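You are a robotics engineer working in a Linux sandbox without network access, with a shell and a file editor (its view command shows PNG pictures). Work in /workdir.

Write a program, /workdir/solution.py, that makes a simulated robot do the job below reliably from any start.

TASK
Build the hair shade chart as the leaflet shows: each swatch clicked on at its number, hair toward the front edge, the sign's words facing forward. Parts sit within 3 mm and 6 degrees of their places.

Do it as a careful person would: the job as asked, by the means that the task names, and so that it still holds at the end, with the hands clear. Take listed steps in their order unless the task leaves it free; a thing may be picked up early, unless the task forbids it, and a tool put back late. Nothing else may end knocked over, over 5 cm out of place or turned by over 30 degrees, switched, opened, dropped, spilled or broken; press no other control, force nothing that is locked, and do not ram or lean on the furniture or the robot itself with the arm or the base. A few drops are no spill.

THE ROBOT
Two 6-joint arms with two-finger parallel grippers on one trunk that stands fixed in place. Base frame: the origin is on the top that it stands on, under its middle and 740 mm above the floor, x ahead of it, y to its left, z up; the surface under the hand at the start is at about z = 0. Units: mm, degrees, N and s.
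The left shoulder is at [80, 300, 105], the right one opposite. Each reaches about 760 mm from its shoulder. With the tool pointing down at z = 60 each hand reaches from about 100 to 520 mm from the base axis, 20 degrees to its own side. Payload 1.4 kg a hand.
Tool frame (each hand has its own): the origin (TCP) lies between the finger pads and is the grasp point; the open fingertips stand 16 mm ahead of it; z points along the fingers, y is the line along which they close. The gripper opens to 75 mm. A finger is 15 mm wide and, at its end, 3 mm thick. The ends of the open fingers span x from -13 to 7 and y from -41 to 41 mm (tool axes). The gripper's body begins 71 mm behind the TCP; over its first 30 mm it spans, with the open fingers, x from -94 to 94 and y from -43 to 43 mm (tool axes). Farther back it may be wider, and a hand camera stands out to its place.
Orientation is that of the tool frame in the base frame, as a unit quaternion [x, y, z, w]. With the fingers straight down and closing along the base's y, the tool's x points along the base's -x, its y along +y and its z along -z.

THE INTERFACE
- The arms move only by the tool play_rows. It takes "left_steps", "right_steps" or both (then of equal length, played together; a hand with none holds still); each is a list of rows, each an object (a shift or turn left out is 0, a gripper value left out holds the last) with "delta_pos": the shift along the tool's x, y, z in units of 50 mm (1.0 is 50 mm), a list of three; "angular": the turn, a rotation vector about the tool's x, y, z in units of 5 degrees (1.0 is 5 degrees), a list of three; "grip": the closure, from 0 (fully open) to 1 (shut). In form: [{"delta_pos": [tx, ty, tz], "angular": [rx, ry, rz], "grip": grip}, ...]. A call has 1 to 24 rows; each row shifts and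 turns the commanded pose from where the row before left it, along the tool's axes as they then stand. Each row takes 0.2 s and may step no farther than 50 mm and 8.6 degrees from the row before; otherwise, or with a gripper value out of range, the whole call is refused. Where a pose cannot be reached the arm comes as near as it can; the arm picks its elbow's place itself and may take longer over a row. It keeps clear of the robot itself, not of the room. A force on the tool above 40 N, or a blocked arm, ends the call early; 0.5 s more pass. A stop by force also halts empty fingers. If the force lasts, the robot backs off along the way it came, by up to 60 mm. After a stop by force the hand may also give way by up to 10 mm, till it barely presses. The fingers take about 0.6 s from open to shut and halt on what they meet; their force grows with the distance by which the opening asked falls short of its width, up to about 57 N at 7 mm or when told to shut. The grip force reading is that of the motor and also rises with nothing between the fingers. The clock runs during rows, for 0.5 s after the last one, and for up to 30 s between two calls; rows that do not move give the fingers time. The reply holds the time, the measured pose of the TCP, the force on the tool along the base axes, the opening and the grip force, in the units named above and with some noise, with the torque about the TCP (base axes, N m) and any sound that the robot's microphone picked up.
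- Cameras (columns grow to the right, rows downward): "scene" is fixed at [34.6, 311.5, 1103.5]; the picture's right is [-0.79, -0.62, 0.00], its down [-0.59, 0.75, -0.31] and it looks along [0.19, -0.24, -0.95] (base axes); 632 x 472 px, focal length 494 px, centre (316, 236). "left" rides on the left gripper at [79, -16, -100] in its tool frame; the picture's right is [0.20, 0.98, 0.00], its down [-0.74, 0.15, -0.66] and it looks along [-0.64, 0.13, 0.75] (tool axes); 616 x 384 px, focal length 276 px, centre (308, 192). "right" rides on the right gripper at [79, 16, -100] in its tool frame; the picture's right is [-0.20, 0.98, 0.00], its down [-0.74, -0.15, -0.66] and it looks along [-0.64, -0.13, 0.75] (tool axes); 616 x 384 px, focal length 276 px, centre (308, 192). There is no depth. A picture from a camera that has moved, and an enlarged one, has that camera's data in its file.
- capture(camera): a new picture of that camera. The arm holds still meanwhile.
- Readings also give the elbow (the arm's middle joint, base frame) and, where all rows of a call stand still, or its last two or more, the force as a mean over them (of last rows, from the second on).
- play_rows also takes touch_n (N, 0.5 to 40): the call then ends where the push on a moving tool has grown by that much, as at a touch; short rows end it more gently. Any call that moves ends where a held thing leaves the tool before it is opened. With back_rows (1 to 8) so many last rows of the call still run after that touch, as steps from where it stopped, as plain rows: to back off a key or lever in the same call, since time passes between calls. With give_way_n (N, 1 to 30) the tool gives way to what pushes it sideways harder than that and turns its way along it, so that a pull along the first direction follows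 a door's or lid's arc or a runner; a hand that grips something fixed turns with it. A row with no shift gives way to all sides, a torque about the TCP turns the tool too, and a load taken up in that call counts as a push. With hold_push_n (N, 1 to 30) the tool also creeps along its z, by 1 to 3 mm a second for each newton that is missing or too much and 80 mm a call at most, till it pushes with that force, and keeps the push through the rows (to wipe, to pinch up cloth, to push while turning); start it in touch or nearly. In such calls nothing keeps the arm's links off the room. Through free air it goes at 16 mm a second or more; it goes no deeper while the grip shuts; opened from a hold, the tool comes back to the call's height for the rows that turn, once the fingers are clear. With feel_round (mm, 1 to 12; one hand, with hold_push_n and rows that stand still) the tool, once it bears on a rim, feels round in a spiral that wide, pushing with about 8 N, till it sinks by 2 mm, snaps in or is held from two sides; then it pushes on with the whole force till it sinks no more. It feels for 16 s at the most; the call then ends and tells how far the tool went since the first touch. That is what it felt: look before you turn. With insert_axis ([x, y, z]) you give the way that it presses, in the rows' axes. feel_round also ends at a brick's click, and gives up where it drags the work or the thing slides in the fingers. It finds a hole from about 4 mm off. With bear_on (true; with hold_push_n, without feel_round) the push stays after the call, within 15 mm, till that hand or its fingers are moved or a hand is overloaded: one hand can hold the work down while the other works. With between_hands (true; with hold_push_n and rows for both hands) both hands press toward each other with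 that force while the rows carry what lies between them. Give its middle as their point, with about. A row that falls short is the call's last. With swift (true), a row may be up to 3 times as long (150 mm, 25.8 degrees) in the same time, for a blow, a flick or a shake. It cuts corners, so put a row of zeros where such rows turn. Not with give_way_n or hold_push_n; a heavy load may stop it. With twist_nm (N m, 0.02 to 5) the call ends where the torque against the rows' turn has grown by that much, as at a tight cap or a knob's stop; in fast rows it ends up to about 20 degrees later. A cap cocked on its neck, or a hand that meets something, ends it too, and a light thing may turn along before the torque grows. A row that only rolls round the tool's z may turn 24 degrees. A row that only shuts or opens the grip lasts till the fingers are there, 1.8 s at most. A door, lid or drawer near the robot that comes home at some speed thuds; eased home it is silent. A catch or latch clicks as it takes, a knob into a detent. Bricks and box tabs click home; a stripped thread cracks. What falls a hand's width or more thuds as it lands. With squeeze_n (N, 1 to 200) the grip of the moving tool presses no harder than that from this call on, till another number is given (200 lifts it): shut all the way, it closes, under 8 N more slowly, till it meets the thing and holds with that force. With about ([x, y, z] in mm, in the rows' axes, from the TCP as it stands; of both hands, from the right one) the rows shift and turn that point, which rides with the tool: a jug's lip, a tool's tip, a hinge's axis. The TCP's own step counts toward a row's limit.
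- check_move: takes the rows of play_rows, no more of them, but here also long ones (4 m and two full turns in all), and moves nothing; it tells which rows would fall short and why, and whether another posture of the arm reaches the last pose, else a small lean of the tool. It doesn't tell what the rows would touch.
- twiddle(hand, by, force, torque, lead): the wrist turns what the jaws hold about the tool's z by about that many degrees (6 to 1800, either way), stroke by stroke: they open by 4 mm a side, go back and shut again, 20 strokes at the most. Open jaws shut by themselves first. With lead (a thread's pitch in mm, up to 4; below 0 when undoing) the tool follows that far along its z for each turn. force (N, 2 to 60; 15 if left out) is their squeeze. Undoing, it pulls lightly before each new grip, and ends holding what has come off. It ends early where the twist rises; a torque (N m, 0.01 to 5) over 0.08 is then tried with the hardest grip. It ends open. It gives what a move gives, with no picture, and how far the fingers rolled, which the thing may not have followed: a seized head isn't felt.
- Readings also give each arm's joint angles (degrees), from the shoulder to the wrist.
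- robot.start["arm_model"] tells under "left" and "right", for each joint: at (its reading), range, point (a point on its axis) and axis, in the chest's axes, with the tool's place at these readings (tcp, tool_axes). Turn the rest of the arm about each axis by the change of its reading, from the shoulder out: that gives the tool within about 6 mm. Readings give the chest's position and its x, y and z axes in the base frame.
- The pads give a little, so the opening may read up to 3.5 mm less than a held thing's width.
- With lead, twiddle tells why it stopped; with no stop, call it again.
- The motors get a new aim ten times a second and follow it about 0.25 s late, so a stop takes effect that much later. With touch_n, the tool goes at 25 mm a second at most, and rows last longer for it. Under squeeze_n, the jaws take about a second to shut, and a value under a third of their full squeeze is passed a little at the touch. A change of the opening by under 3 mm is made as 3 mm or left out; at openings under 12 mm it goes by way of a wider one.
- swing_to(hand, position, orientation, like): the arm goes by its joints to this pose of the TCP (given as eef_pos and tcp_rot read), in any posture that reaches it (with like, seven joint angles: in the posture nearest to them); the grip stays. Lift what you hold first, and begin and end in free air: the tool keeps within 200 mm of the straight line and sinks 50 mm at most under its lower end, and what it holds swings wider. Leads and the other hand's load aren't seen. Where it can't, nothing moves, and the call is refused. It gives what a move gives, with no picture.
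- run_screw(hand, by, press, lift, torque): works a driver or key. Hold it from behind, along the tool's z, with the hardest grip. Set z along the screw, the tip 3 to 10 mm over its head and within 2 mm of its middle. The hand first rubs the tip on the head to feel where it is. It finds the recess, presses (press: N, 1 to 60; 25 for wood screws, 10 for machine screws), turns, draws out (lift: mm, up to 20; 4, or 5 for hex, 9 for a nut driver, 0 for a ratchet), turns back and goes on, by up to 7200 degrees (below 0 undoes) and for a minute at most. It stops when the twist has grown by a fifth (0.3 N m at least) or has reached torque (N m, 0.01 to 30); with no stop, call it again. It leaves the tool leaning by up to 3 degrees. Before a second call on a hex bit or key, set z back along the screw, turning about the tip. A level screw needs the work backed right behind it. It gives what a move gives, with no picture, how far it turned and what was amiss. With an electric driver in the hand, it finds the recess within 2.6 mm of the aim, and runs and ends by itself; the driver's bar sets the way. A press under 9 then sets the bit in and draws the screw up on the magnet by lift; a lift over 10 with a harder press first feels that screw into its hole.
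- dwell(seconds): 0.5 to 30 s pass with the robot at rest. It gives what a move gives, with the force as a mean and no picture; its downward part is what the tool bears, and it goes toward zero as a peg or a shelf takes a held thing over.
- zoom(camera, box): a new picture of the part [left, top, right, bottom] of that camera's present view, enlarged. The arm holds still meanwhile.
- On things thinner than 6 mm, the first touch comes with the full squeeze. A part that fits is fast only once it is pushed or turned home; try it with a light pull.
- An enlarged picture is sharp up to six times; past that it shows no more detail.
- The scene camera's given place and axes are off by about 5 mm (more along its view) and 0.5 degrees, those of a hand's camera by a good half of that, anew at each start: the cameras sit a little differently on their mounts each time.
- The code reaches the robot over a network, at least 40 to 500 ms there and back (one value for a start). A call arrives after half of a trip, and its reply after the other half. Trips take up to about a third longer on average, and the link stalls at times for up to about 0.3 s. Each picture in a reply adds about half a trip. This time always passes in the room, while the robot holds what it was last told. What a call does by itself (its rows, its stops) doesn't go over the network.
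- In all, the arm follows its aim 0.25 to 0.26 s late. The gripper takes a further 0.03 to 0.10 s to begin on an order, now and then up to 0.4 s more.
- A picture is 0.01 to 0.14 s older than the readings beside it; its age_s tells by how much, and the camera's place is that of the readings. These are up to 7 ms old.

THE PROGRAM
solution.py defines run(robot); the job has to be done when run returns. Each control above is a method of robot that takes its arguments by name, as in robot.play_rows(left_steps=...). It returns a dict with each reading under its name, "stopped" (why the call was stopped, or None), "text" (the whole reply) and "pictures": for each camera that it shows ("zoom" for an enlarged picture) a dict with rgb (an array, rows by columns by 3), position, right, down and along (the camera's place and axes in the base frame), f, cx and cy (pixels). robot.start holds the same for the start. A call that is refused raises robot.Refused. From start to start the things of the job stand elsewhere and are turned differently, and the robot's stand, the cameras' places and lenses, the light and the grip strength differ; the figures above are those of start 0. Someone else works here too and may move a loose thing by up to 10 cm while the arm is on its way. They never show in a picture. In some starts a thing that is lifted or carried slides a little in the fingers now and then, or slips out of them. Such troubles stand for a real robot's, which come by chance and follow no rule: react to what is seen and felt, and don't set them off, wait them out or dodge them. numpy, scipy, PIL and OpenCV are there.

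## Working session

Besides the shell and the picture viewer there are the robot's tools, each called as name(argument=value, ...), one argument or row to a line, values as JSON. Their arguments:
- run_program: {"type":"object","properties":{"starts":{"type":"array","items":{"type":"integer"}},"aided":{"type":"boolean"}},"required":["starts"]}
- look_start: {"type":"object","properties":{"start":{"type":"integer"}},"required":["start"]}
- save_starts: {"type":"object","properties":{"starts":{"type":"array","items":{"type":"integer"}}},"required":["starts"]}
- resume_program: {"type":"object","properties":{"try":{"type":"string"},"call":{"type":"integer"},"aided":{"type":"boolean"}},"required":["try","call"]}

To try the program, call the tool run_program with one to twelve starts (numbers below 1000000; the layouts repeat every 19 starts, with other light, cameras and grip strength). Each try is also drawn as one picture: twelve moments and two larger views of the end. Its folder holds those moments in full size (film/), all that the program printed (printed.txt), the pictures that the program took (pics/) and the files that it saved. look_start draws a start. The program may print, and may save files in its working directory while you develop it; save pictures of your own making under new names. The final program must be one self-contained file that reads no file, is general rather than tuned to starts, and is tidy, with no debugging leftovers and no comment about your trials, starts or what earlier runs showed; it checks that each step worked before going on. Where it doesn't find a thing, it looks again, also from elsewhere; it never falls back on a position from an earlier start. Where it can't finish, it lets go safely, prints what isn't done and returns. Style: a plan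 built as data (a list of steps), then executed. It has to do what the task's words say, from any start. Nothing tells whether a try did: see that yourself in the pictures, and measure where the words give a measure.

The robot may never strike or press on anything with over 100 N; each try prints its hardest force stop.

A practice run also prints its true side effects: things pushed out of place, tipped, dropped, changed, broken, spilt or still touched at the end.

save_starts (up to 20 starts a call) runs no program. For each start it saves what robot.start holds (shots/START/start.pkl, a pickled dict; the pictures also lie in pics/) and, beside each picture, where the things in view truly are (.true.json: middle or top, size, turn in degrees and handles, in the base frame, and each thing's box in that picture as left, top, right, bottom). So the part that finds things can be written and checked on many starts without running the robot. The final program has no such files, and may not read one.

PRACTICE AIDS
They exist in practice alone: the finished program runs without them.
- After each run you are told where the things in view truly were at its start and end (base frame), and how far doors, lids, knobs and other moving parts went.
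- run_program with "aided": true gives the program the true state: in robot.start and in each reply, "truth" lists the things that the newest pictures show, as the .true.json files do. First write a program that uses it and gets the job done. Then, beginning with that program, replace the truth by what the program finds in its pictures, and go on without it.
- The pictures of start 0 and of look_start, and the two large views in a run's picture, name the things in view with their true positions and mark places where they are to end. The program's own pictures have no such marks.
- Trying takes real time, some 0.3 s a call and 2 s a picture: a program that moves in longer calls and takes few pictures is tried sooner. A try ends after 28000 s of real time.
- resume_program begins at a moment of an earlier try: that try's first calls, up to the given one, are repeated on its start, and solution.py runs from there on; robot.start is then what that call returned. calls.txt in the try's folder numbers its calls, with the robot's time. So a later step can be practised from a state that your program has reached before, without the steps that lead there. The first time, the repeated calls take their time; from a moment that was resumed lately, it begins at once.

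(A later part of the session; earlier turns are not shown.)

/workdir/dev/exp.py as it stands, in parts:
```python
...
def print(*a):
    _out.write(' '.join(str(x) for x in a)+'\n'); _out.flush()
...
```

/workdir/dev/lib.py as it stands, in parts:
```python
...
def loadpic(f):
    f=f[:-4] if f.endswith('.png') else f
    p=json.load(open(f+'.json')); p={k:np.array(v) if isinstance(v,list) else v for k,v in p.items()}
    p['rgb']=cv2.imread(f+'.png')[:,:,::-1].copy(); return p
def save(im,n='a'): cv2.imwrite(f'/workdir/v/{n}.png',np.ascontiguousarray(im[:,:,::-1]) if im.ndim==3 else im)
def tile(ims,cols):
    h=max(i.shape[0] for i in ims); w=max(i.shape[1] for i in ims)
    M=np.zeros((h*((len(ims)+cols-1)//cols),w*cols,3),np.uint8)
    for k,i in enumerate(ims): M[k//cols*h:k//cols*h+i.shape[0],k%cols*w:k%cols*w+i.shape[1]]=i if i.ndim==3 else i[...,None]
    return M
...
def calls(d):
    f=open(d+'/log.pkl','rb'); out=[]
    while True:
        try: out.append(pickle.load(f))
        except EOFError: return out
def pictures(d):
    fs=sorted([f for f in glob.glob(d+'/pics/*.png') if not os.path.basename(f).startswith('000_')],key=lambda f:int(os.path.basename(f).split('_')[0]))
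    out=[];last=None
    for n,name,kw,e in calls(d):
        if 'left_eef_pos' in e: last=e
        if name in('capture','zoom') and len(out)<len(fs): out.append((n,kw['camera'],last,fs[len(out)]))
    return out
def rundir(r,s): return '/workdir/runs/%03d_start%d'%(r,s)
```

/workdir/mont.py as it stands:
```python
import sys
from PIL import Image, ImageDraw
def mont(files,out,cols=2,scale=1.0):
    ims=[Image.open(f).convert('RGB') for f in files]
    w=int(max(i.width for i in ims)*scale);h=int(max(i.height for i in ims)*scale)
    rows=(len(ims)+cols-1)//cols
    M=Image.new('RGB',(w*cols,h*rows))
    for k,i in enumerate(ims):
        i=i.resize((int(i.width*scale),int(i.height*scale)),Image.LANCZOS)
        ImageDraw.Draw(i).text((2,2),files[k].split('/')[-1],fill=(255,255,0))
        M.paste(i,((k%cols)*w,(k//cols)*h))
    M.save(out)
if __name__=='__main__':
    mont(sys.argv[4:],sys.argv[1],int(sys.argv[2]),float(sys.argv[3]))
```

```bash
cd /workdir/runs; ls 010_start2/*survey*; python -c "
import cv2,glob
f=sorted(glob.glob('010_start2/*survey*'))[0]
im=cv2.imread(f);print(im.shape);cv2.imwrite('../v/a.png',im)"
```

```text
010_start2/s0013_survey.jpg
010_start2/s0101_survey.jpg
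010_start2/s0128_survey.jpg
010_start2/s0155_survey.jpg
010_start2/s0182_survey.jpg
010_start2/s0209_survey.jpg
010_start2/s0257_survey.jpg
010_start2/s0284_survey.jpg
010_start2/s0311_survey.jpg
010_start2/s0372_survey.jpg
010_start2/s0636_survey.jpg
(1187, 1436, 3)
```

View /workdir/v/a.png

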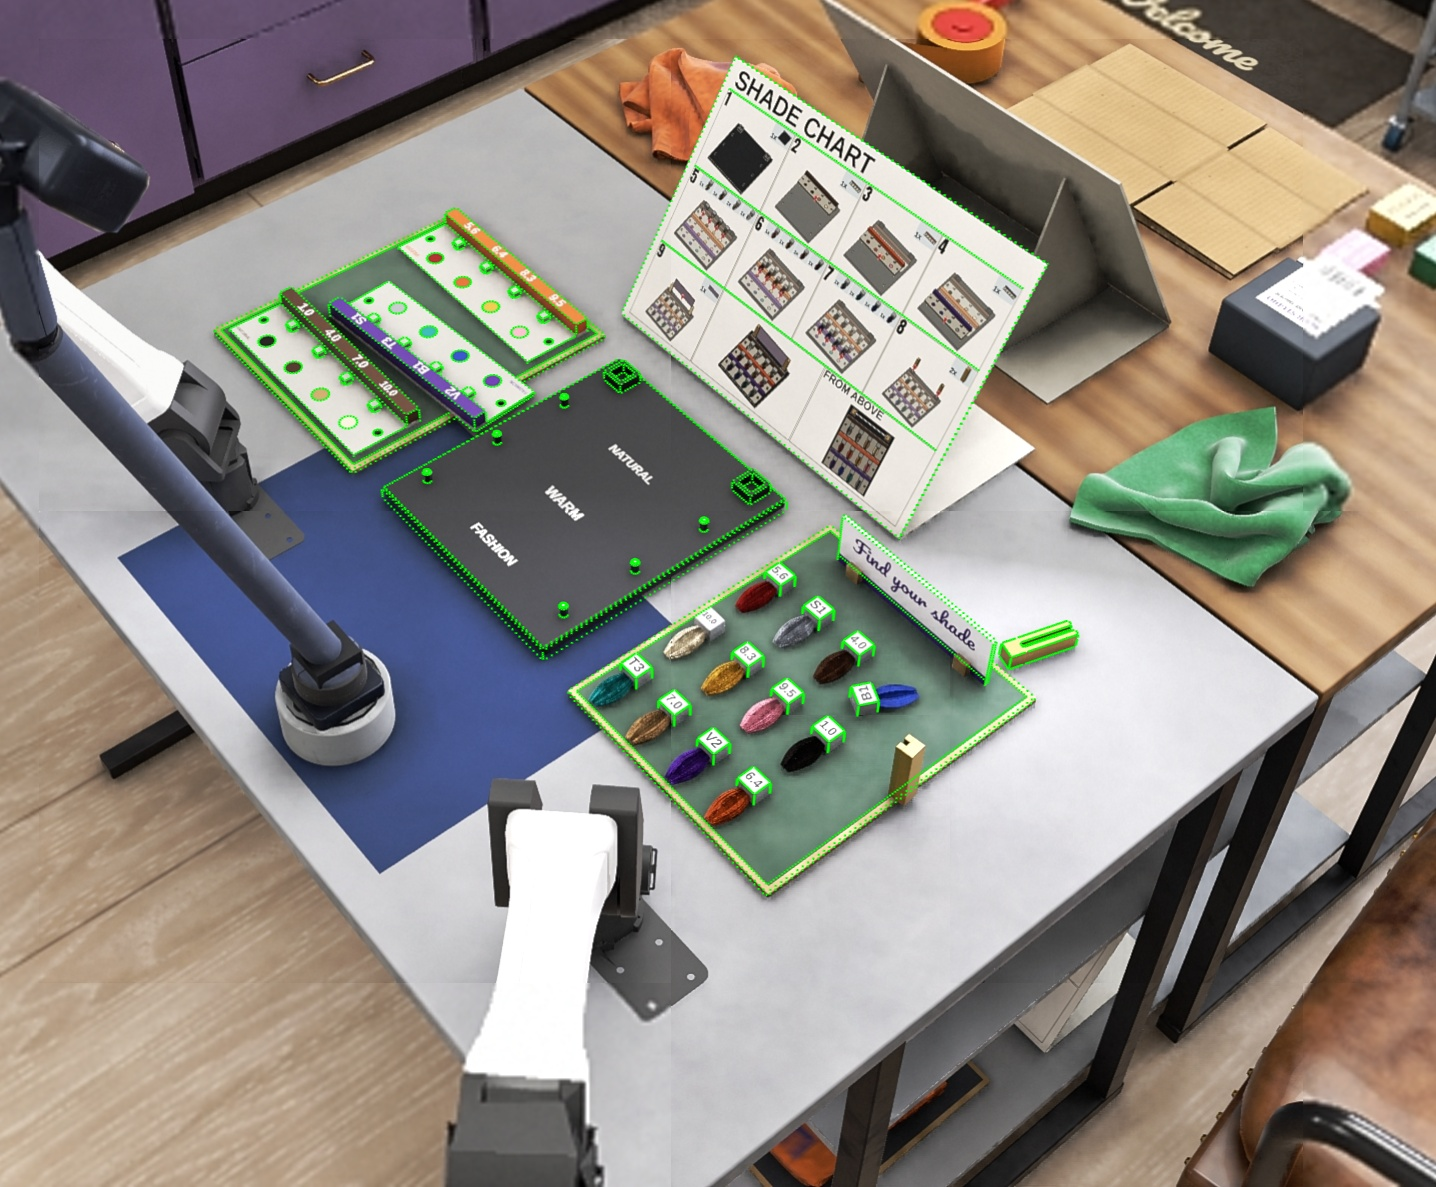

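```bash
cd /workdir/runs; awk '$1>=76 && $1<=116' 010_start2/out.txt | grep -v -E "confirm|settle" | cut -c1-150; awk '$1>=349 && $1<=478' 010_start2/out.txt | grep -v -E "confirm|look|aim" | cut -c1-150 | head -120
```

```text
76 193   chart [-0.2 0.49 0. -0. -0. -0.06] 0.63 1686
76 193 == CHECKPOINT swatch 1.0 real 420 cpu 51
76 193  move right 1.37 False [ 326. -112. 6.] 0 0 grip [ 0.13 0. -0.99] [-1. 0. 9.5]
78 199   look right False [ 1.35 -0.32 0.4 0.21 -0.16 -0.07] sigma [2.04 1.81 1.55 0.41 0.43 0.4 ] 0.63 734
78 199   lying swatch 1.0 [-0.13 0.4 -0.02 -0.27 -0.59 -0.5 ] [0.75 0.89 0.6 ]
80 205   width 18.4
81 207 == CHECKPOINT picked real 448 cpu 54
83 210   look right False [ 0.55 -0.05 0.44 0.04 -0.29 0.1 ] sigma [1.89 1.86 1.54 0.41 0.43 0.4 ] 0.64 1095
83 210   in hand swatch 1.0 [ 0.35 -0.16 -0.37 0.02 -0.84 -0.02] [0.16 0.76 0.21]
86 216 == CHECKPOINT swatch 1.0 real 479 cpu 55
86 216  move left 0.2 True [403.84 155.86 20.2 ] 0 0 grip [ 0.38 0. -0.92] [-4. 0. 9.5]
89 224   look left False [ 0.09 -2.07 -2.15 0.23 0.06 -0.1 ] sigma [2.94 2.71 2.37 0.57 0.59 0.58] 0.62 1419
89 224   lying swatch 1.0 [-9.6 -1.19 -0.95 0.24 -0.83 -0.67] [ 0.1 0.4 -0.29]
89 224   find swatch 1.0 [ 315.61 -227.83 5.96] 89 0 [ 0.42 0.98 -0.51]
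89 224 == CHECKPOINT swatch 1.0 real 498 cpu 60
101 244   chart [-0.03 -0.09 0. -0. -0. -0. ] 0.64 2055
101 244   find swatch 1.0 [ 315.67 -126.18 6. ] 177 0 [0.3 0.61 0.25]
101 244   find swatch 10.0 [ 315.57 -126.16 6. ] -2 0 [0.46 0.66 0.4 ]
101 244   find right post [ 318.01 -306.71 14.9 ] -81 90 [0.31 0.66 0. ]
105 273   look right False [-0.02 0.24 -0.97 -0.09 0.3 -0.01] sigma [1.27 1.25 1.22 0.33 0.34 0.31] 0.67 1081
105 273   find swatch 1.0 [ 315.09 -219.37 17. ] 0 90 [0.56 0.71 0. ]
107 279   look right False [-0.13 -0.1 0.15 -0.09 0.2 0.05] sigma [1.23 1.22 1.2 0.31 0.33 0.31] 0.71 2146
107 279   find swatch 1.0 [326.31 -80.75 17. ] 135 180 [0.57 0.75 0. ]
109 288   look right False [ 0.51 0.06 -0.16 -0.06 0.07 0.05] sigma [1.24 1.31 1.25 0.34 0.34 0.33] 0.66 1763
109 288   find swatch 1.0 [ 631.46 -101.06 11. ] -87 90 [0.46 0.67 0. ]
112 300   look left False [-0.27 -0.72 -0.08 -0.27 0.04 -0.12] sigma [1.28 1.26 1.23 0.33 0.35 0.32] 0.71 1032
112 300   find swatch 1.0 [543.34 202.07 -0. ] 73 0 [ 0.53 0.69 -0.32]
114 308   look left False [-0.14 -0.27 0.22 0.19 -0.14 0.07] sigma [1.23 1.26 1.19 0.32 0.32 0.31] 0.72 2224
114 308   find swatch 1.0 [ 229.41 -122.78 5.9 ] -89 0 [ 0.33 0.92 -0.25]
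116 316   look left False [ 0.46 0.13 -0.14 -0.11 -0.02 -0.11] sigma [1.28 1.3 1.22 0.32 0.33 0.32] 0.72 1701
116 316   find swatch 1.0 [364.72 74.73 31.2 ] -90 90 [0.58 0.28 0. ]
116 316 SETBACK it is not to be seen
116 316 == CHECKPOINT swatch 1.0 real 680 cpu 101
349 1046   lying swatch 5.6 [ 0.6 0.45 1.08 0.05 -2.13 -0.6 ] [0.64 0.88 0.41]
349 1046   RESULT swatch 5.6 [ 0.92 0.46 1.09 0.05 -2.13 -0.6 ]
350 1050    settle [ 0.3 0.5 0.68 -0.05 -0.18 -0.04] [-0.08 0.1 -0.38 0.39 -0.15 0. ] [-0.67 0.27 -0.65 0.25 -0.27 -0.17]
351 1054    !! {'heard': 'snap'}
351 1054   pressed 24 True
351 1054 == CHECKPOINT swatch 6.4 real 2243 cpu 385
351 1054  move right 1.37 False [ 236. -281.61 5.9 ] 60 0 grip [-0.13 0. -0.99] [-1. 0. 9.5]
353 1059   lying swatch 6.4 [-0.2 0.36 -0.05 -0.3 -0.49 -1.51] [0.86 0.93 0.6 ]
354 1064    settle [-1.52 -0.06 -1.59 -0.21 -0.15 0.03] [ 0.19 -0.07 0.46 -0.23 0.18 0.16] [-0.7 0.3 -0.84 0.45 -0.32 -0.17]
355 1066    settle [ 0.08 0.56 -1.6 -0.31 -0.05 -0.2 ] [ 0.04 0.19 0.24 -0.37 0.3 0.25] [-0.63 0.28 -0.58 0.37 -0.26 -0.11]
356 1068   width 18.4
357 1070 == CHECKPOINT picked real 2276 cpu 388
358 1072    !! {'stopped': 'stopped in row 6 (right hand): the held thing left the tool; the commanded pose is now the measured one'}
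358 1072 SETBACK stopped in row 6 (right hand): the held thing left the tool; the commanded pose is now the measured one
359 1073 == CHECKPOINT swatch 6.4 real 2285 cpu 388
372 1087   chart [ 0.05 0.06 0. -0. -0. -0.06] 0.64 2155
372 1087   find swatch 1.0 [407.16 -13.25 37.2 ] -1 0 [ 0.49 0.58 -0.06]
372 1087   find swatch 6.4 [ 310.91 -282.43 5.9 ] 1 0 [0.69 0.82 0.47]
372 1087   find right post [ 317.93 -306.7 14.9 ] -81 90 [0.32 0.67 0. ]
374 1112  move right 0.16 True [320.08 103.29 20.2 ] 0 0 grip [ 0.13 0. -0.99] [-4. 0. 9.5]
376 1114   lying swatch 6.4 [ 0.04 0.52 -0.1 -0.29 -0.42 -1.43] [0.82 0.92 0.55]
377 1118    settle [-0.44 -0.08 -0.09 -0.2 0.08 -0.08] [ 0.14 -0.15 0.17 -0.09 0.22 0.22] [0. 0. 0. 0. 0. 0.]
378 1120   width 18.7
379 1122 == CHECKPOINT picked real 2387 cpu 403
381 1126   in hand swatch 6.4 [ 0.36 0. -0.25 0.01 -0.74 -0.01] [0.18 0.8 0.23]
382 1130    settle [-0.75 0.44 -7.18 -0.46 -0.58 -0.02] [-0.12 0.74 0.36 -0.4 -0.23 -0.03] [ 0.05 -0.05 0.06 -0.03 0.08 0.08]
383 1130   in hand swatch 6.4 [ 0.39 -0. -0.26 -0.01 -0.77 0.01] [0.17 0.74 0.24]
384 1135   DOWN [[-0.1 0.78 16.19]] [-0.7 0. 8. ]
385 1138    settle [-0.69 1.17 -6.32 -0.58 -0.53 0.01] [-0.12 0.66 0.3 -0.18 -0.11 -0.06] [ 0.01 0.43 0.24 -0.24 -0. 0.07]
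386 1138   in hand swatch 6.4 [ 0.4 -0. -0.3 0. -0.86 -0. ] [0.17 0.8 0.25]
387 1142    settle [-0.38 1.57 -6.87 -0.87 -0.43 -0. ] [-0.1 0.89 -0.01 0.09 0.13 -0. ] [-0.03 0.84 0.37 -0.3 -0.04 0.05]
388 1145    settle [-0.65 1.58 -6.62 -0.86 -0.66 0.11] [-0.14 1.05 -0.33 0.38 -0.07 -0.14] [-0.07 1.2 0.36 -0.27 0.01 0.04]
389 1148    settle [-1.44 1.09 -6.82 -0.65 -0.31 -0.03] [ 0.03 0.4 0.87 -0.55 0.12 0.12] [-0.12 1.2 0.21 -0.08 -0.02 -0. ]
390 1151    settle [-0.94 1.09 -6.59 -0.86 -0.66 0.23] [-0.07 1.16 -0.53 0.46 -0.07 -0.18] [-0.11 1.2 0.8 -0.42 0.02 0.04]
391 1154   DOWN [[ 0.8 1.74 16.09]] [-0.2 -0.2 10.4]
392 1158    settle [-2.21 1.97 -6.28 -0.63 -0.79 0.2 ] [-0.08 0.43 0.76 -0.22 -0.3 -0.18] [-0.13 1.2 0.48 -0.16 0. -0.02]
393 1158   in hand swatch 6.4 [-0.83 -0. 0.19 -0.01 1.03 0.02] [0.16 0.72 0.42]
394 1162    settle [-2.49 1.41 -5.59 -0.71 -0.75 0.38] [ 0. 0.72 0.09 0.22 -0.23 -0.25] [-0.16 1.2 0.98 -0.23 -0.13 -0.09]
395 1165    settle [-2.22 1.59 -5.76 -0.61 -0.64 0.25] [-0.03 0.47 0.57 -0.16 -0.2 -0.17] [-0.16 1.2 1.01 -0.16 -0.21 -0.17]
396 1168    settle [-2.11 1.21 -5.64 -0.85 -0.62 0.06] [ 0.03 0.85 -0.14 0.38 -0.04 0.11] [-0.17 1.2 1.2 -0.21 -0.28 -0.24]
397 1170    settle [-1.41 1.88 -5.48 -0.63 -0.86 -0.09] [-0.21 0.67 0.14 0.2 -0.39 0.02] [-0.16 1.2 1.15 -0.03 -0.29 -0.2 ]
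398 1174   DOWN [[ 0.21 1.91 15.51]] [-0.5 -1.1 9.8]
399 1176    settle [-1.39 -0.1 -5.83 -0.64 -0.05 -0.09] [ 0.16 0.61 0.27 -0.29 0.34 0.32] [-0.23 1.2 1.2 0.04 -0.49 -0.19]
400 1176   in hand swatch 6.4 [ 0.38 -0. -0.33 -0. -0.89 0. ] [0.17 0.76 0.24]
401 1181   DOWN [[-0.67 2.39 16.46]] [-0.5 -1.2 10.3]
402 1184    settle [-1.05 2.49 -6.72 -1.1 -0.59 0.27] [-0.09 0.96 -0.15 0.44 0.13 -0.23] [-0.18 1.2 1.2 -0.08 -0.33 -0.05]
403 1184   in hand swatch 6.4 [-0.86 -0. 0.19 -0.02 1.05 0.03] [0.17 0.75 0.43]
404 1188    settle [-1.36 2.38 -6.07 -1.11 -0.42 0.26] [-0.01 0.84 -0.07 0.41 0.27 -0.13] [-0.21 1.2 1.15 0.16 -0.29 -0.13]
405 1191    settle [-1.27 2.27 -6.14 -0.89 -0.42 0.12] [-0.06 0.59 0.39 0.01 0.15 -0.06] [-0.21 1.2 1.12 0.38 -0.18 -0.17]
406 1194    settle [-1.33 1.88 -5.84 -0.89 -0.42 0.12] [-0.03 0.69 0.14 0.15 0.15 -0.02] [-0.23 1.2 1.2 0.38 -0.13 -0.19]
407 1197    settle [-1.39 1.78 -6.23 -0.89 -0.42 0.12] [-0.02 0.71 0.2 0.08 0.15 -0.02] [-0.24 1.2 1.2 0.44 -0.08 -0.2 ]
408 1200   DOWN [[ 0.87 1.1 15.8 ]] [-1.7 -0.9 10. ]
409 1204    settle [-0.41 0.37 -6.06 -0.54 -0.2 0.3 ] [-0.01 0.74 0.07 -0.24 0.14 -0.24] [-0.25 1.2 1.2 0.46 -0.03 -0.21]
410 1204   in hand swatch 6.4 [ 0.4 -0. -0.33 0. -0.91 -0. ] [0.17 0.74 0.24]
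411 1208    settle [ 0.68 0.93 -7.64 -0.68 -0.03 0.1 ] [-0.08 0.7 0.44 -0.57 0.37 -0.13] [-0.26 1.2 1.2 0.38 0.02 -0.29]
412 1210    settle [ 0.78 0.93 -7.62 -0.79 -0.14 0.12] [-0.1 0.98 -0.06 -0.19 0.34 -0.15] [-0.28 1.2 1.2 0.04 0.2 -0.34]
413 1213    settle [ 0.3 0.83 -7.52 -0.57 -0.14 0.09] [-0.09 0.6 0.62 -0.68 0.21 -0.13] [-0.32 1.2 1.18 -0.03 0.36 -0.39]
414 1216    settle [ 0.3 0.74 -7.5 -0.69 -0.13 -0.01] [-0.07 0.76 0.32 -0.44 0.28 0. ] [-0.35 1.2 1.2 -0.46 0.43 -0.44]
415 1220   DOWN [[ 0.51 1. 16.54]] [-0.6 -0.5 12.7]
416 1223    settle [-2.73 -0.74 -6.88 -0.34 -0.72 -0.05] [ 0.1 0.67 0.49 -0.45 -0.39 0.22] [-0.38 1.2 1.2 -0.7 0.55 -0.44]
417 1223   in hand swatch 6.4 [-0.88 -0. 0.16 -0.02 1. 0.02] [0.16 0.73 0.43]
418 1227    settle [-2.54 -0.6 -5.3 -0.21 -1.01 -0.08] [-0.05 0.8 -0.07 0.02 -0.73 0.14] [-0.34 1.2 1.2 -0.95 0.35 -0.36]
419 1230    settle [-2.17 -0.21 -5.6 -0.55 -0.55 -0.04] [ 0.09 0.81 -0.08 0.06 -0.14 0.23] [-0.36 1.2 1.18 -0.94 -0.13 -0.31]
420 1233    settle [-2.12 0.18 -5.39 -0.54 -0.44 0.19] [ 0.1 0.65 0.16 -0.08 -0.06 0.01] [-0.33 1.2 1.15 -0.92 -0.18 -0.23]
421 1236    settle [-1.94 0.18 -5.42 -0.54 -0.56 0.19] [ 0.05 0.78 -0.07 0.07 -0.17 -0.04] [-0.29 1.2 1.2 -0.95 -0.2 -0.23]
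422 1239   DOWN [[-0.47 3.05 15.24]] [-0.5 -1. 13.2]
423 1242    settle [-3.04 3.5 -5.26 -1.45 -0.74 0.08] [ 0.05 0.84 -0.19 1.01 0.2 0.18] [-0.28 1.2 1.18 -0.92 -0.26 -0.24]
424 1242   in hand swatch 6.4 [ 0.44 -0. -0.36 -0. -0.99 0. ] [0.17 0.72 0.24]
425 1247    settle [-2.11 3.37 -6.72 -1.12 -0.65 0.36] [-0.05 0.57 0.59 0.15 0.1 -0.28] [-0.26 1.2 1.11 -0.23 -0.19 -0.18]
426 1249    settle [-2.31 2.97 -6.74 -1.02 -0.53 0.11] [ 0. 0.36 0.97 -0.17 0.15 -0. ] [-0.28 1.2 1.2 -0.18 -0.16 -0.29]
427 1252    settle [-2.23 2.97 -6.75 -1.03 -0.64 -0. ] [-0.04 0.46 0.81 -0.04 0.06 0.07] [-0.28 1.2 1.2 -0.24 -0.1 -0.29]
428 1255    settle [-1.92 3.36 -6.78 -1.02 -0.54 0.23] [-0.06 0.35 1. -0.19 0.13 -0.18] [-0.29 1.2 1.2 -0.25 -0.08 -0.26]
429 1258   DOWN [[-0.9 2.35 16.32]] [ 0.2 -0.1 13. ]
430 1262    settle [ 1.16 -0.28 -7.17 -0.14 0.15 -0.12] [-0.11 0.22 1.19 -1.4 0.2 0. ] [-0.32 1.2 1.2 -0.32 -0.04 -0.33]
431 1262   in hand swatch 6.4 [-0.87 -0. 0.14 -0.03 0.94 0.03] [0.16 0.78 0.43]
432 1266    settle [-0.35 -0.06 -5.95 -0.21 -0.19 -0.12] [-0.07 0.33 0.78 -0.84 -0.04 0.08] [-0.35 1.2 1.2 -1.2 0.03 -0.32]
433 1270   DOWN [[ 1.66 2.24 15.27]] [-0.9 -2. 11.8]
434 1273    settle [-1.18 3.44 -5.99 -1.21 -0.39 0.14] [-0.08 0.63 0.27 0.33 0.36 -0.06] [-0.38 1.2 1.2 -1.2 0.02 -0.3 ]
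435 1273   in hand swatch 6.4 [-0.89 -0. 0.09 -0.02 0.86 0.02] [0.16 0.75 0.44]
436 1277    settle [-0.86 3.67 -6.06 -1.07 -0.35 0.01] [-0.15 0.38 0.72 -0.02 0.31 -0.02] [-0.4 1.2 1.2 -1.05 0.19 -0.32]
437 1280    settle [-0.87 3.88 -6.23 -1.16 -0.25 0.36] [-0.1 0.43 0.66 0.02 0.45 -0.33] [-0.45 1.2 1.2 -1.05 0.33 -0.33]
438 1282    settle [-1.04 3.21 -5.88 -1.28 -0.57 0.15] [-0.11 0.97 -0.36 0.79 0.24 -0.09] [-0.49 1.2 1.2 -1.05 0.58 -0.48]
439 1285    settle [-1.23 3.1 -5.91 -1.06 -0.35 0.24] [-0.06 0.52 0.45 0.11 0.3 -0.17] [-0.53 1.2 1.02 -0.53 0.66 -0.51]
440 1289   DOWN [[ 2.85 1.97 15.28]] [-0.5 -0.5 12.4]
440 1289 SETBACK it does not go in
446 1302 == CHECKPOINT swatch 6.4 real 3046 cpu 410
446 1302  move right 0.16 True [320.08 103.29 20.2 ] 0 0 grip [ 0.13 0. -0.99] [-4. 0. 9.5]
448 1304   lying swatch 6.4 [-0.57 1.22 0.14 0.23 -1.01 -1.7 ] [0.79 0.88 0.61]
449 1308    settle [10.74 -1.39 2.03 0.66 2.03 -0.2 ] [-0.19 -0. -0.99 -1.13 -0.53 -0.07] [-0.55 1.2 1.2 -0.49 0.79 -0.56]
449 1308 SETBACK the hand is held up
451 1312 == CHECKPOINT swatch 6.4 real 3072 cpu 411
451 1312  move right 0.16 True [320.08 103.29 20.2 ] 0 0 grip [ 0.13 0. -0.99] [-4. 0. 9.5]
454 1314   lying swatch 6.4 [-0.34 0.08 0.41 -0.02 -1.04 0.13] [0.82 0.87 0.55]
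455 1319    settle [ 0.08 0.65 -0.15 -0.06 -0.11 -0.04] [-0.13 0.13 -0.08 0.06 0.04 -0.09] [0. 0. 0. 0. 0. 0.]
456 1320   width 18.7
457 1322 == CHECKPOINT picked real 3093 cpu 412
459 1326   in hand swatch 6.4 [-2.42 -0. -1.05 -0.02 -0.29 0.02] [0.15 0.76 0.16]
460 1331    settle [-1.74 -0.79 -7.33 -0.46 -0.69 0. ] [ 0.01 1.07 -0.15 -0.12 -0.31 0.11] [-0.05 0.05 -0.03 0.02 0.01 -0.03]
461 1331   in hand swatch 6.4 [-2.46 -0. -1.04 -0.03 -0.24 0.03] [0.15 0.79 0.18]
462 1335    settle [-1.62 0.12 -7.76 -0.54 -0.55 0.1 ] [-0. 0.81 0.4 -0.44 -0.15 -0.01] [-0.04 0.79 -0.08 -0.02 -0.13 0.01]
463 1338   DOWN [[ 1.15 0.63 17.19]] [-1. -1. 10.6]
464 1342    settle [-1.77 0.52 -7.43 -0.54 -0.55 0.21] [-0.01 0.68 0.56 -0.47 -0.15 -0.13] [-0.04 1.2 0.13 -0.26 -0.18 0. ]
465 1342   in hand swatch 6.4 [-2.44 -0. -1.06 -0.02 -0.3 0.03] [0.15 0.78 0.18]
466 1346    settle [-2.41 0.12 -7.57 -0.3 -0.75 -0.01] [-0.03 0.48 0.98 -0.79 -0.45 0.05] [-0.04 1.2 0.46 -0.52 -0.23 -0.04]
467 1348    settle [-1.99 0.42 -7.33 -0.63 -0.86 0.15] [-0.05 1.03 -0.06 0.06 -0.37 -0.08] [-0.05 1.2 1.13 -1.04 -0.48 -0.02]
468 1351    settle [-1.93 0.52 -7.64 -0.63 -0.75 0.15] [-0.04 0.92 0.2 -0.15 -0.27 -0.07] [-0.07 1.2 1.11 -1.02 -0.66 -0.05]
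469 1354    settle [-2.14 0.44 -7.66 -0.86 -0.74 0.06] [ 0.03 1.17 -0.25 0.24 -0.13 0.11] [-0.08 1.2 1.18 -1.07 -0.77 -0.08]
470 1358   DOWN [[ 1.43 1.84 17.46]] [-0.4 -0.5 11.2]
471 1361    settle [-3.23 1.72 -7.56 -0.97 -0.76 0.19] [ 0.08 0.76 0.49 0.01 -0.08 0.04] [-0.07 1.2 1.09 -0.99 -0.81 -0.04]
471 1361 SETBACK the hand is held up
478 1376 == CHECKPOINT swatch 8.3 real 3261 cpu 414
478 1376  move right 0.16 True [320.11 51.29 20.2 ] 0 0 grip [ 0.13 0. -0.99] [-4. 0. 9.5]
```

```bash
cd /workdir/runs/010_start2; ls s*.jpg | tr '\n' ' ' | cut -c1-1800; echo; python ../../mont.py ../../v/a.png 2 1 s0083_held.jpg s0089_lying.jpg s0353_lying.jpg s0376_lying.jpg s0381_held.jpg s0383_held.jpg
```

```text
s0013_survey.jpg s0017_cal.jpg s0019_cal.jpg s0021_cal.jpg s0024_cal.jpg s0026_cal.jpg s0028_cal.jpg s0030_lying.jpg s0035_held.jpg s0037_held.jpg s0041_lying.jpg s0043_lying.jpg s0048_held.jpg s0050_held.jpg s0055_lying.jpg s0058_lying.jpg s0065_held.jpg s0067_held.jpg s0073_lying.jpg s0076_chart.jpg s0078_lying.jpg s0083_held.jpg s0089_lying.jpg s0101_chart.jpg s0101_survey.jpg s0128_chart.jpg s0128_survey.jpg s0155_chart.jpg s0155_survey.jpg s0182_chart.jpg s0182_survey.jpg s0209_chart.jpg s0209_survey.jpg s0213_lying.jpg s0219_held.jpg s0221_held.jpg s0229_lying.jpg s0231_lying.jpg s0237_held.jpg s0239_held.jpg s0244_lying.jpg s0257_chart.jpg s0257_survey.jpg s0284_chart.jpg s0284_survey.jpg s0311_chart.jpg s0311_survey.jpg s0319_lying.jpg s0325_held.jpg s0327_held.jpg s0332_lying.jpg s0334_lying.jpg s0339_held.jpg s0341_held.jpg s0345_held.jpg s0349_lying.jpg s0353_lying.jpg s0372_chart.jpg s0372_survey.jpg s0376_lying.jpg s0381_held.jpg s0383_held.jpg s0386_held.jpg s0393_held.jpg s0400_held.jpg s0403_held.jpg s0410_held.jpg s0417_held.jpg s0424_held.jpg s0431_held.jpg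 s0435_held.jpg s0448_lying.jpg s0454_lying.jpg s0459_held.jpg s0461_held.jpg s0465_held.jpg s0480_lying.jpg s0485_held.jpg s0487_held.jpg s0492_lying.jpg s0496_lying.jpg s0501_held.jpg s0503_held.jpg s0507_lying.jpg s0511_lying.jpg s0517_held.jpg s0522_lying.jpg s0527_held.jpg s0529_held.jpg s0534_lying.jpg s0538_lying.jpg s0544_held.jpg s0546_held.jpg s0550_lying.jpg s0556_lying.jpg s0561_held.jpg s0563_held.jpg s0567_lying.jpg s0572_lying.jpg s0577_held.jpg s0579_held.jpg s0584_lying.jpg s0588_lying.jpg s0594_held.jpg s0599_lying.jpg s0606_held.jpg s0612_lying.jpg s0617_held.jpg s0619_held.jpg s0625_lying.jpg s0636_chart.jpg s0636_survey.jpg s0640_lying.jpg s0642_lying.jpg s0648_held.jpg s0653_lyi
```

View /workdir/v/a.png

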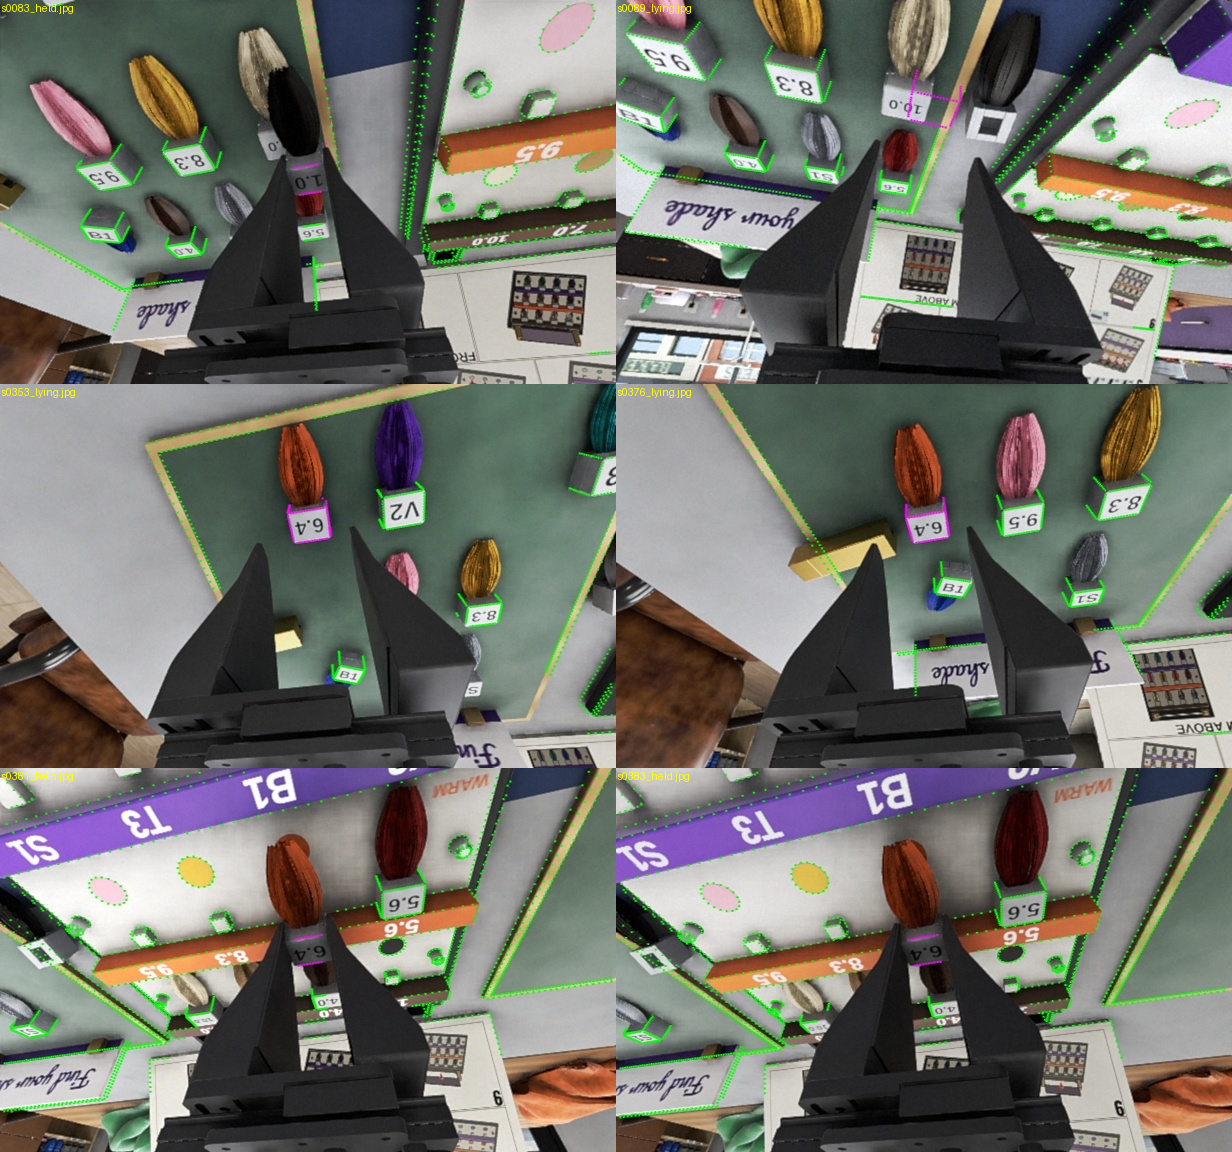

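View /workdir/runs/010_start2/s0372_survey.jpg

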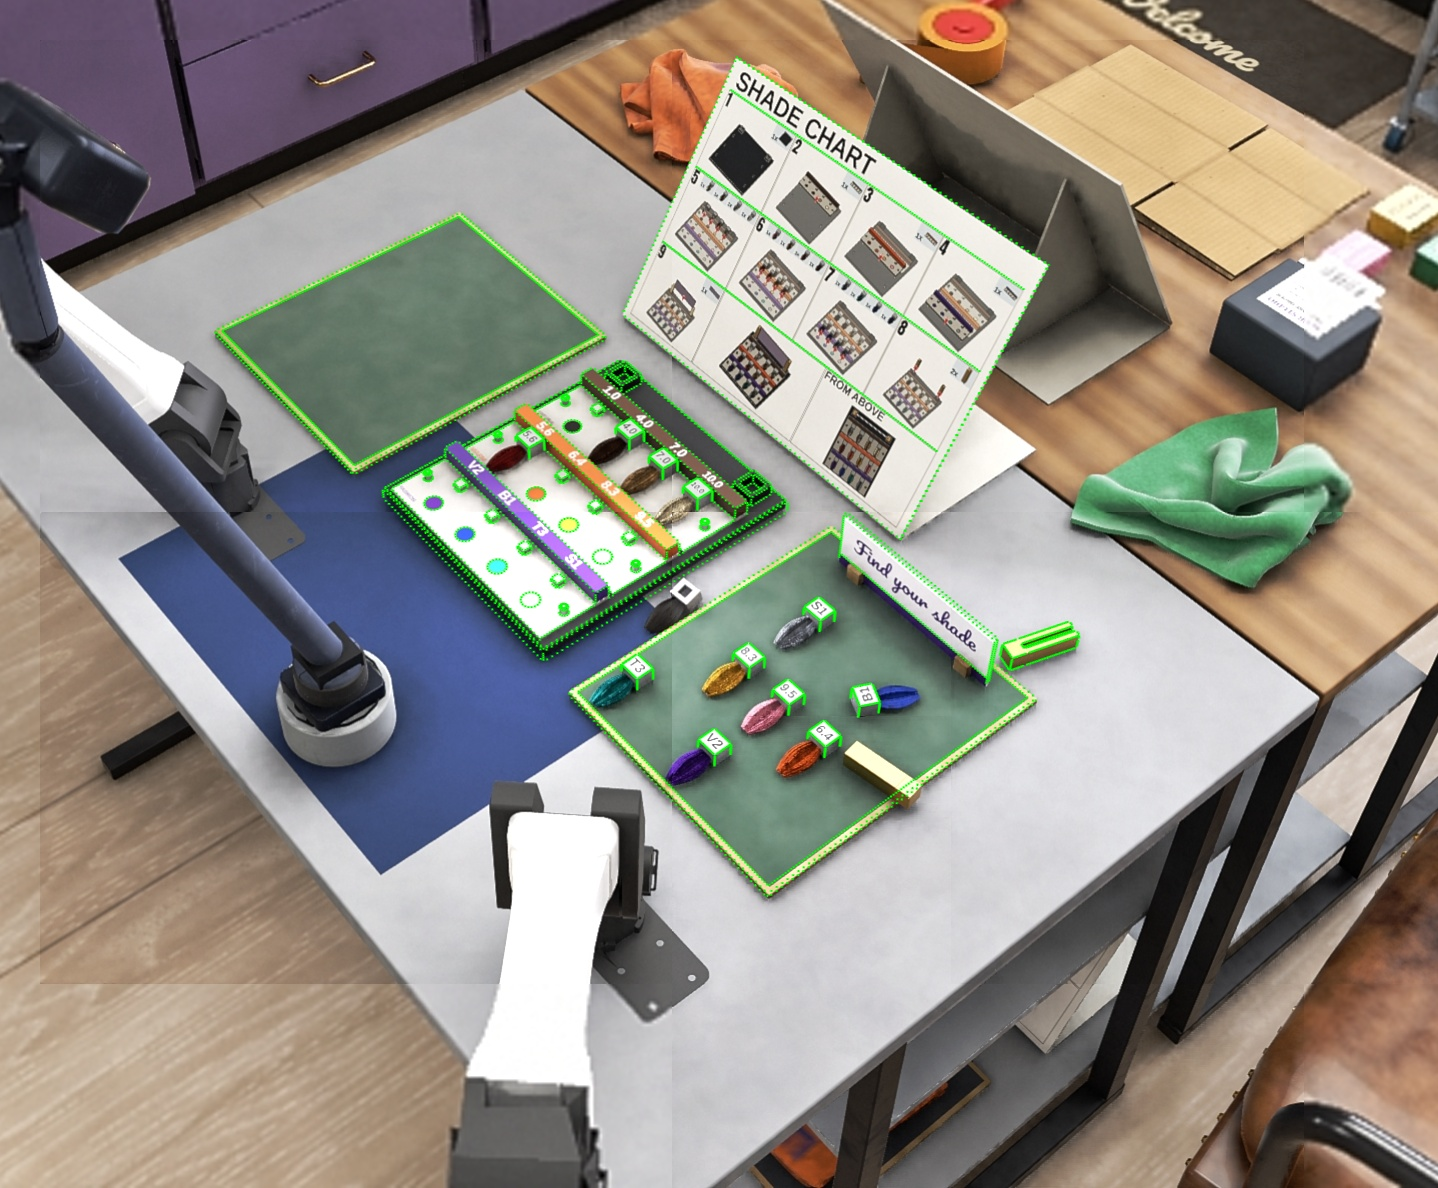

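```bash
cd /workdir/dev; cat > a.py <<'E'
exec(open('lib.py').read())
d=rundir(10,2)
for n,name,kw,e in calls(d):
    if n in (355,356,357,358,359,382,384): print(n,name,len(kw.get('right_steps',[])),e['right_eef_pos'],e['right_gripper_width'],e['right_joint angles'],e['right_wrist_force'],e['right_wrist_torque'])
P={n:f for n,c,e,f in pictures(d)}
ims=[cv2.resize(np.clip(255*(loadpic(P[n])['rgb'][50:260,220:400]/255)**0.6,0,255).astype(np.uint8),None,fx=2.6,fy=2.6,interpolation=cv2.INTER_CUBIC) for n in (383,461,487)]
save(tile(ims,3))
E
python a.py; awk '$1>=478 && $1<=494' ../runs/010_start2/out.txt | cut -c1-150;  awk '$1>=381 && $1<=386' ../runs/010_start2/out.txt | grep -E "look|aim"
```

```text
355 play_rows 9 [229.7, -286.8, 26.4] 34.7 [0.9, -3.6, 0.0, 132.3, 55.7, 87.3, 3.7] [-0.8, -0.5, 0.9] [-0.01, 0.01, -0.01]
356 play_rows 2 [229.8, -286.8, 26.7] 18.4 [0.8, -3.6, 0.0, 132.3, 55.8, 87.2, 3.6] [-1.1, -0.6, 0.4] [-0.03, -0.01, -0.04]
357 play_rows 5 [230.9, -287.1, 57.9] 18.4 [0.5, -6.2, 0.0, 126.9, 63.5, 86.9, 3.3] [-0.1, 0.3, -0.4] [-0.02, 0.03, -0.01]
358 play_rows 19 [290.5, -285.8, 112.4] 0.0 [3.2, -9.3, 0.0, 115.0, 63.5, 88.5, -3.9] [1.7, 0.5, 0.4] [0.05, 0.02, -0.04]
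359 play_rows 2 [290.5, -285.8, 112.2] 0.0 [3.1, -9.2, 0.0, 115.1, 63.6, 88.4, -3.9] [-0.4, -0.3, -0.7] [-0.01, 0.03, 0.01]
382 play_rows 12 [311.4, 108.5, 62.8] 21.4 [55.0, 48.6, 0.0, 49.2, 74.2, 93.0, 57.0] [0.5, -1.1, 0.1] [-0.02, -0.03, 0.04]
384 play_rows 14 [311.2, 108.1, 61.6] 21.4 [55.0, 46.7, 0.0, 53.0, 71.2, 92.9, 56.8] [-0.7, 0.0, 8.0] [-0.16, -0.11, -0.01]
478 1376 == CHECKPOINT swatch 8.3 real 3261 cpu 414
478 1376  move right 0.16 True [320.11 51.29 20.2 ] 0 0 grip [ 0.13 0. -0.99] [-4. 0. 9.5]
480 1378   look right False [-1.04 4.19 1.34 0.3 -0.58 0.22] sigma [1.29 1.28 1.18 0.31 0.31 0.31] 0.54 999
480 1378   lying swatch 8.3 [-0.03 0.33 0.1 0.26 -0.71 -1.28] [0.76 0.86 0.59]
481 1383    settle [ 0.68 -0.75 -0.01 -0.06 -0. -0.05] [ 0.1 0.21 -0.25 0.08 0.06 0.16] [0. 0. 0. 0. 0. 0.]
482 1384   width 18.4
483 1386 == CHECKPOINT picked real 3281 cpu 415
485 1389   look right True [-0.03 0.61 -0.72 0.07 0.38 0.11] sigma [1.33 1.36 1.23 0.33 0.34 0.32] 0.71 816
485 1389   in hand swatch 8.3 [ 0.54 -0. -0.23 0. -0.85 -0.01] [0.2 0.71 0.17]
486 1393    settle [ 1.09 0.12 0.64 0.15 0.14 -0.05] [-0.11 -0.12 0.01 -0.11 0.01 -0.08] [ 0.04 0.07 -0.09 0.03 0.02 0.05]
487 1393   look right True [-0.64 -0.05 -0.8 0.09 -0.01 0.12] sigma [1.11 1.13 1.08 0.29 0.3 0.29] 0.68 764
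487 1393   in hand swatch 8.3 [ 0.56 0. -0.19 0. -0.78 0. ] [0.2 0.77 0.16]
487 1393   aim [0. 0.] [[-1.73 0.41 -1.34]]
488 1397    settle [-0.28 0.31 0.02 -0.11 0.09 0.16] [ 0.07 -0.05 0.08 0.01 0.14 -0.09] [-0. 0.03 -0.08 -0.01 0.03 0.03]
488 1397   aim [0. 0.] [[ 0.25 0.34 -0. ]]
489 1400   DOWN [[ 0.05 0.5 -0.07]] [-0.6 -0.1 2.6]
492 1403   look right True [-0.5 -0.42 -0.76 -0.06 0.2 0.05] sigma [1.04 1.05 1.02 0.28 0.28 0.27] 0.72 860
492 1403   lying swatch 8.3 [ 0.24 0.06 0.77 -0.08 -3.34 0.9 ] [0.69 0.9 0.47]
492 1403   RESULT swatch 8.3 [ 0.73 0.05 0.78 -0.08 -3.34 0.9 ]
493 1407    settle [ 0.2 0.77 0.42 0.02 -0.07 -0.14] [-0.11 -0.13 0.13 0.03 -0.07 0.03] [ 0.02 0.01 -0.06 -0.01 0.08 -0.01]
494 1412    !! {'heard': 'snap'}
494 1412   pressed 24 True
494 1412 == CHECKPOINT swatch 9.5 real 3349 cpu 417
494 1412  move right 0.16 True [320.14 -0.71 20.2 ] 0 0 grip [ 0.13 0. -0.99] [-4. 0. 9.5]
381 1126   look right True [0.51 0.67 0.14 0.25 0.28 0.2 ] sigma [1.41 1.35 1.3 0.33 0.32 0.33] 0.7 841
383 1130   look right True [-0.24 0.23 -0.15 0.16 0.21 0.14] sigma [1.16 1.15 1.14 0.3 0.3 0.3 ] 0.69 809
383 1130   aim [0. 0.] [[-0.2 0.75 7.06]]
386 1138   look right True [-0.02 -0.02 0.42 0.08 0.2 0.14] sigma [1.07 1.07 1.07 0.28 0.29 0.28] 0.69 807
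386 1138   aim [0. 0.] [[0.22 1.57 7.01]]
```

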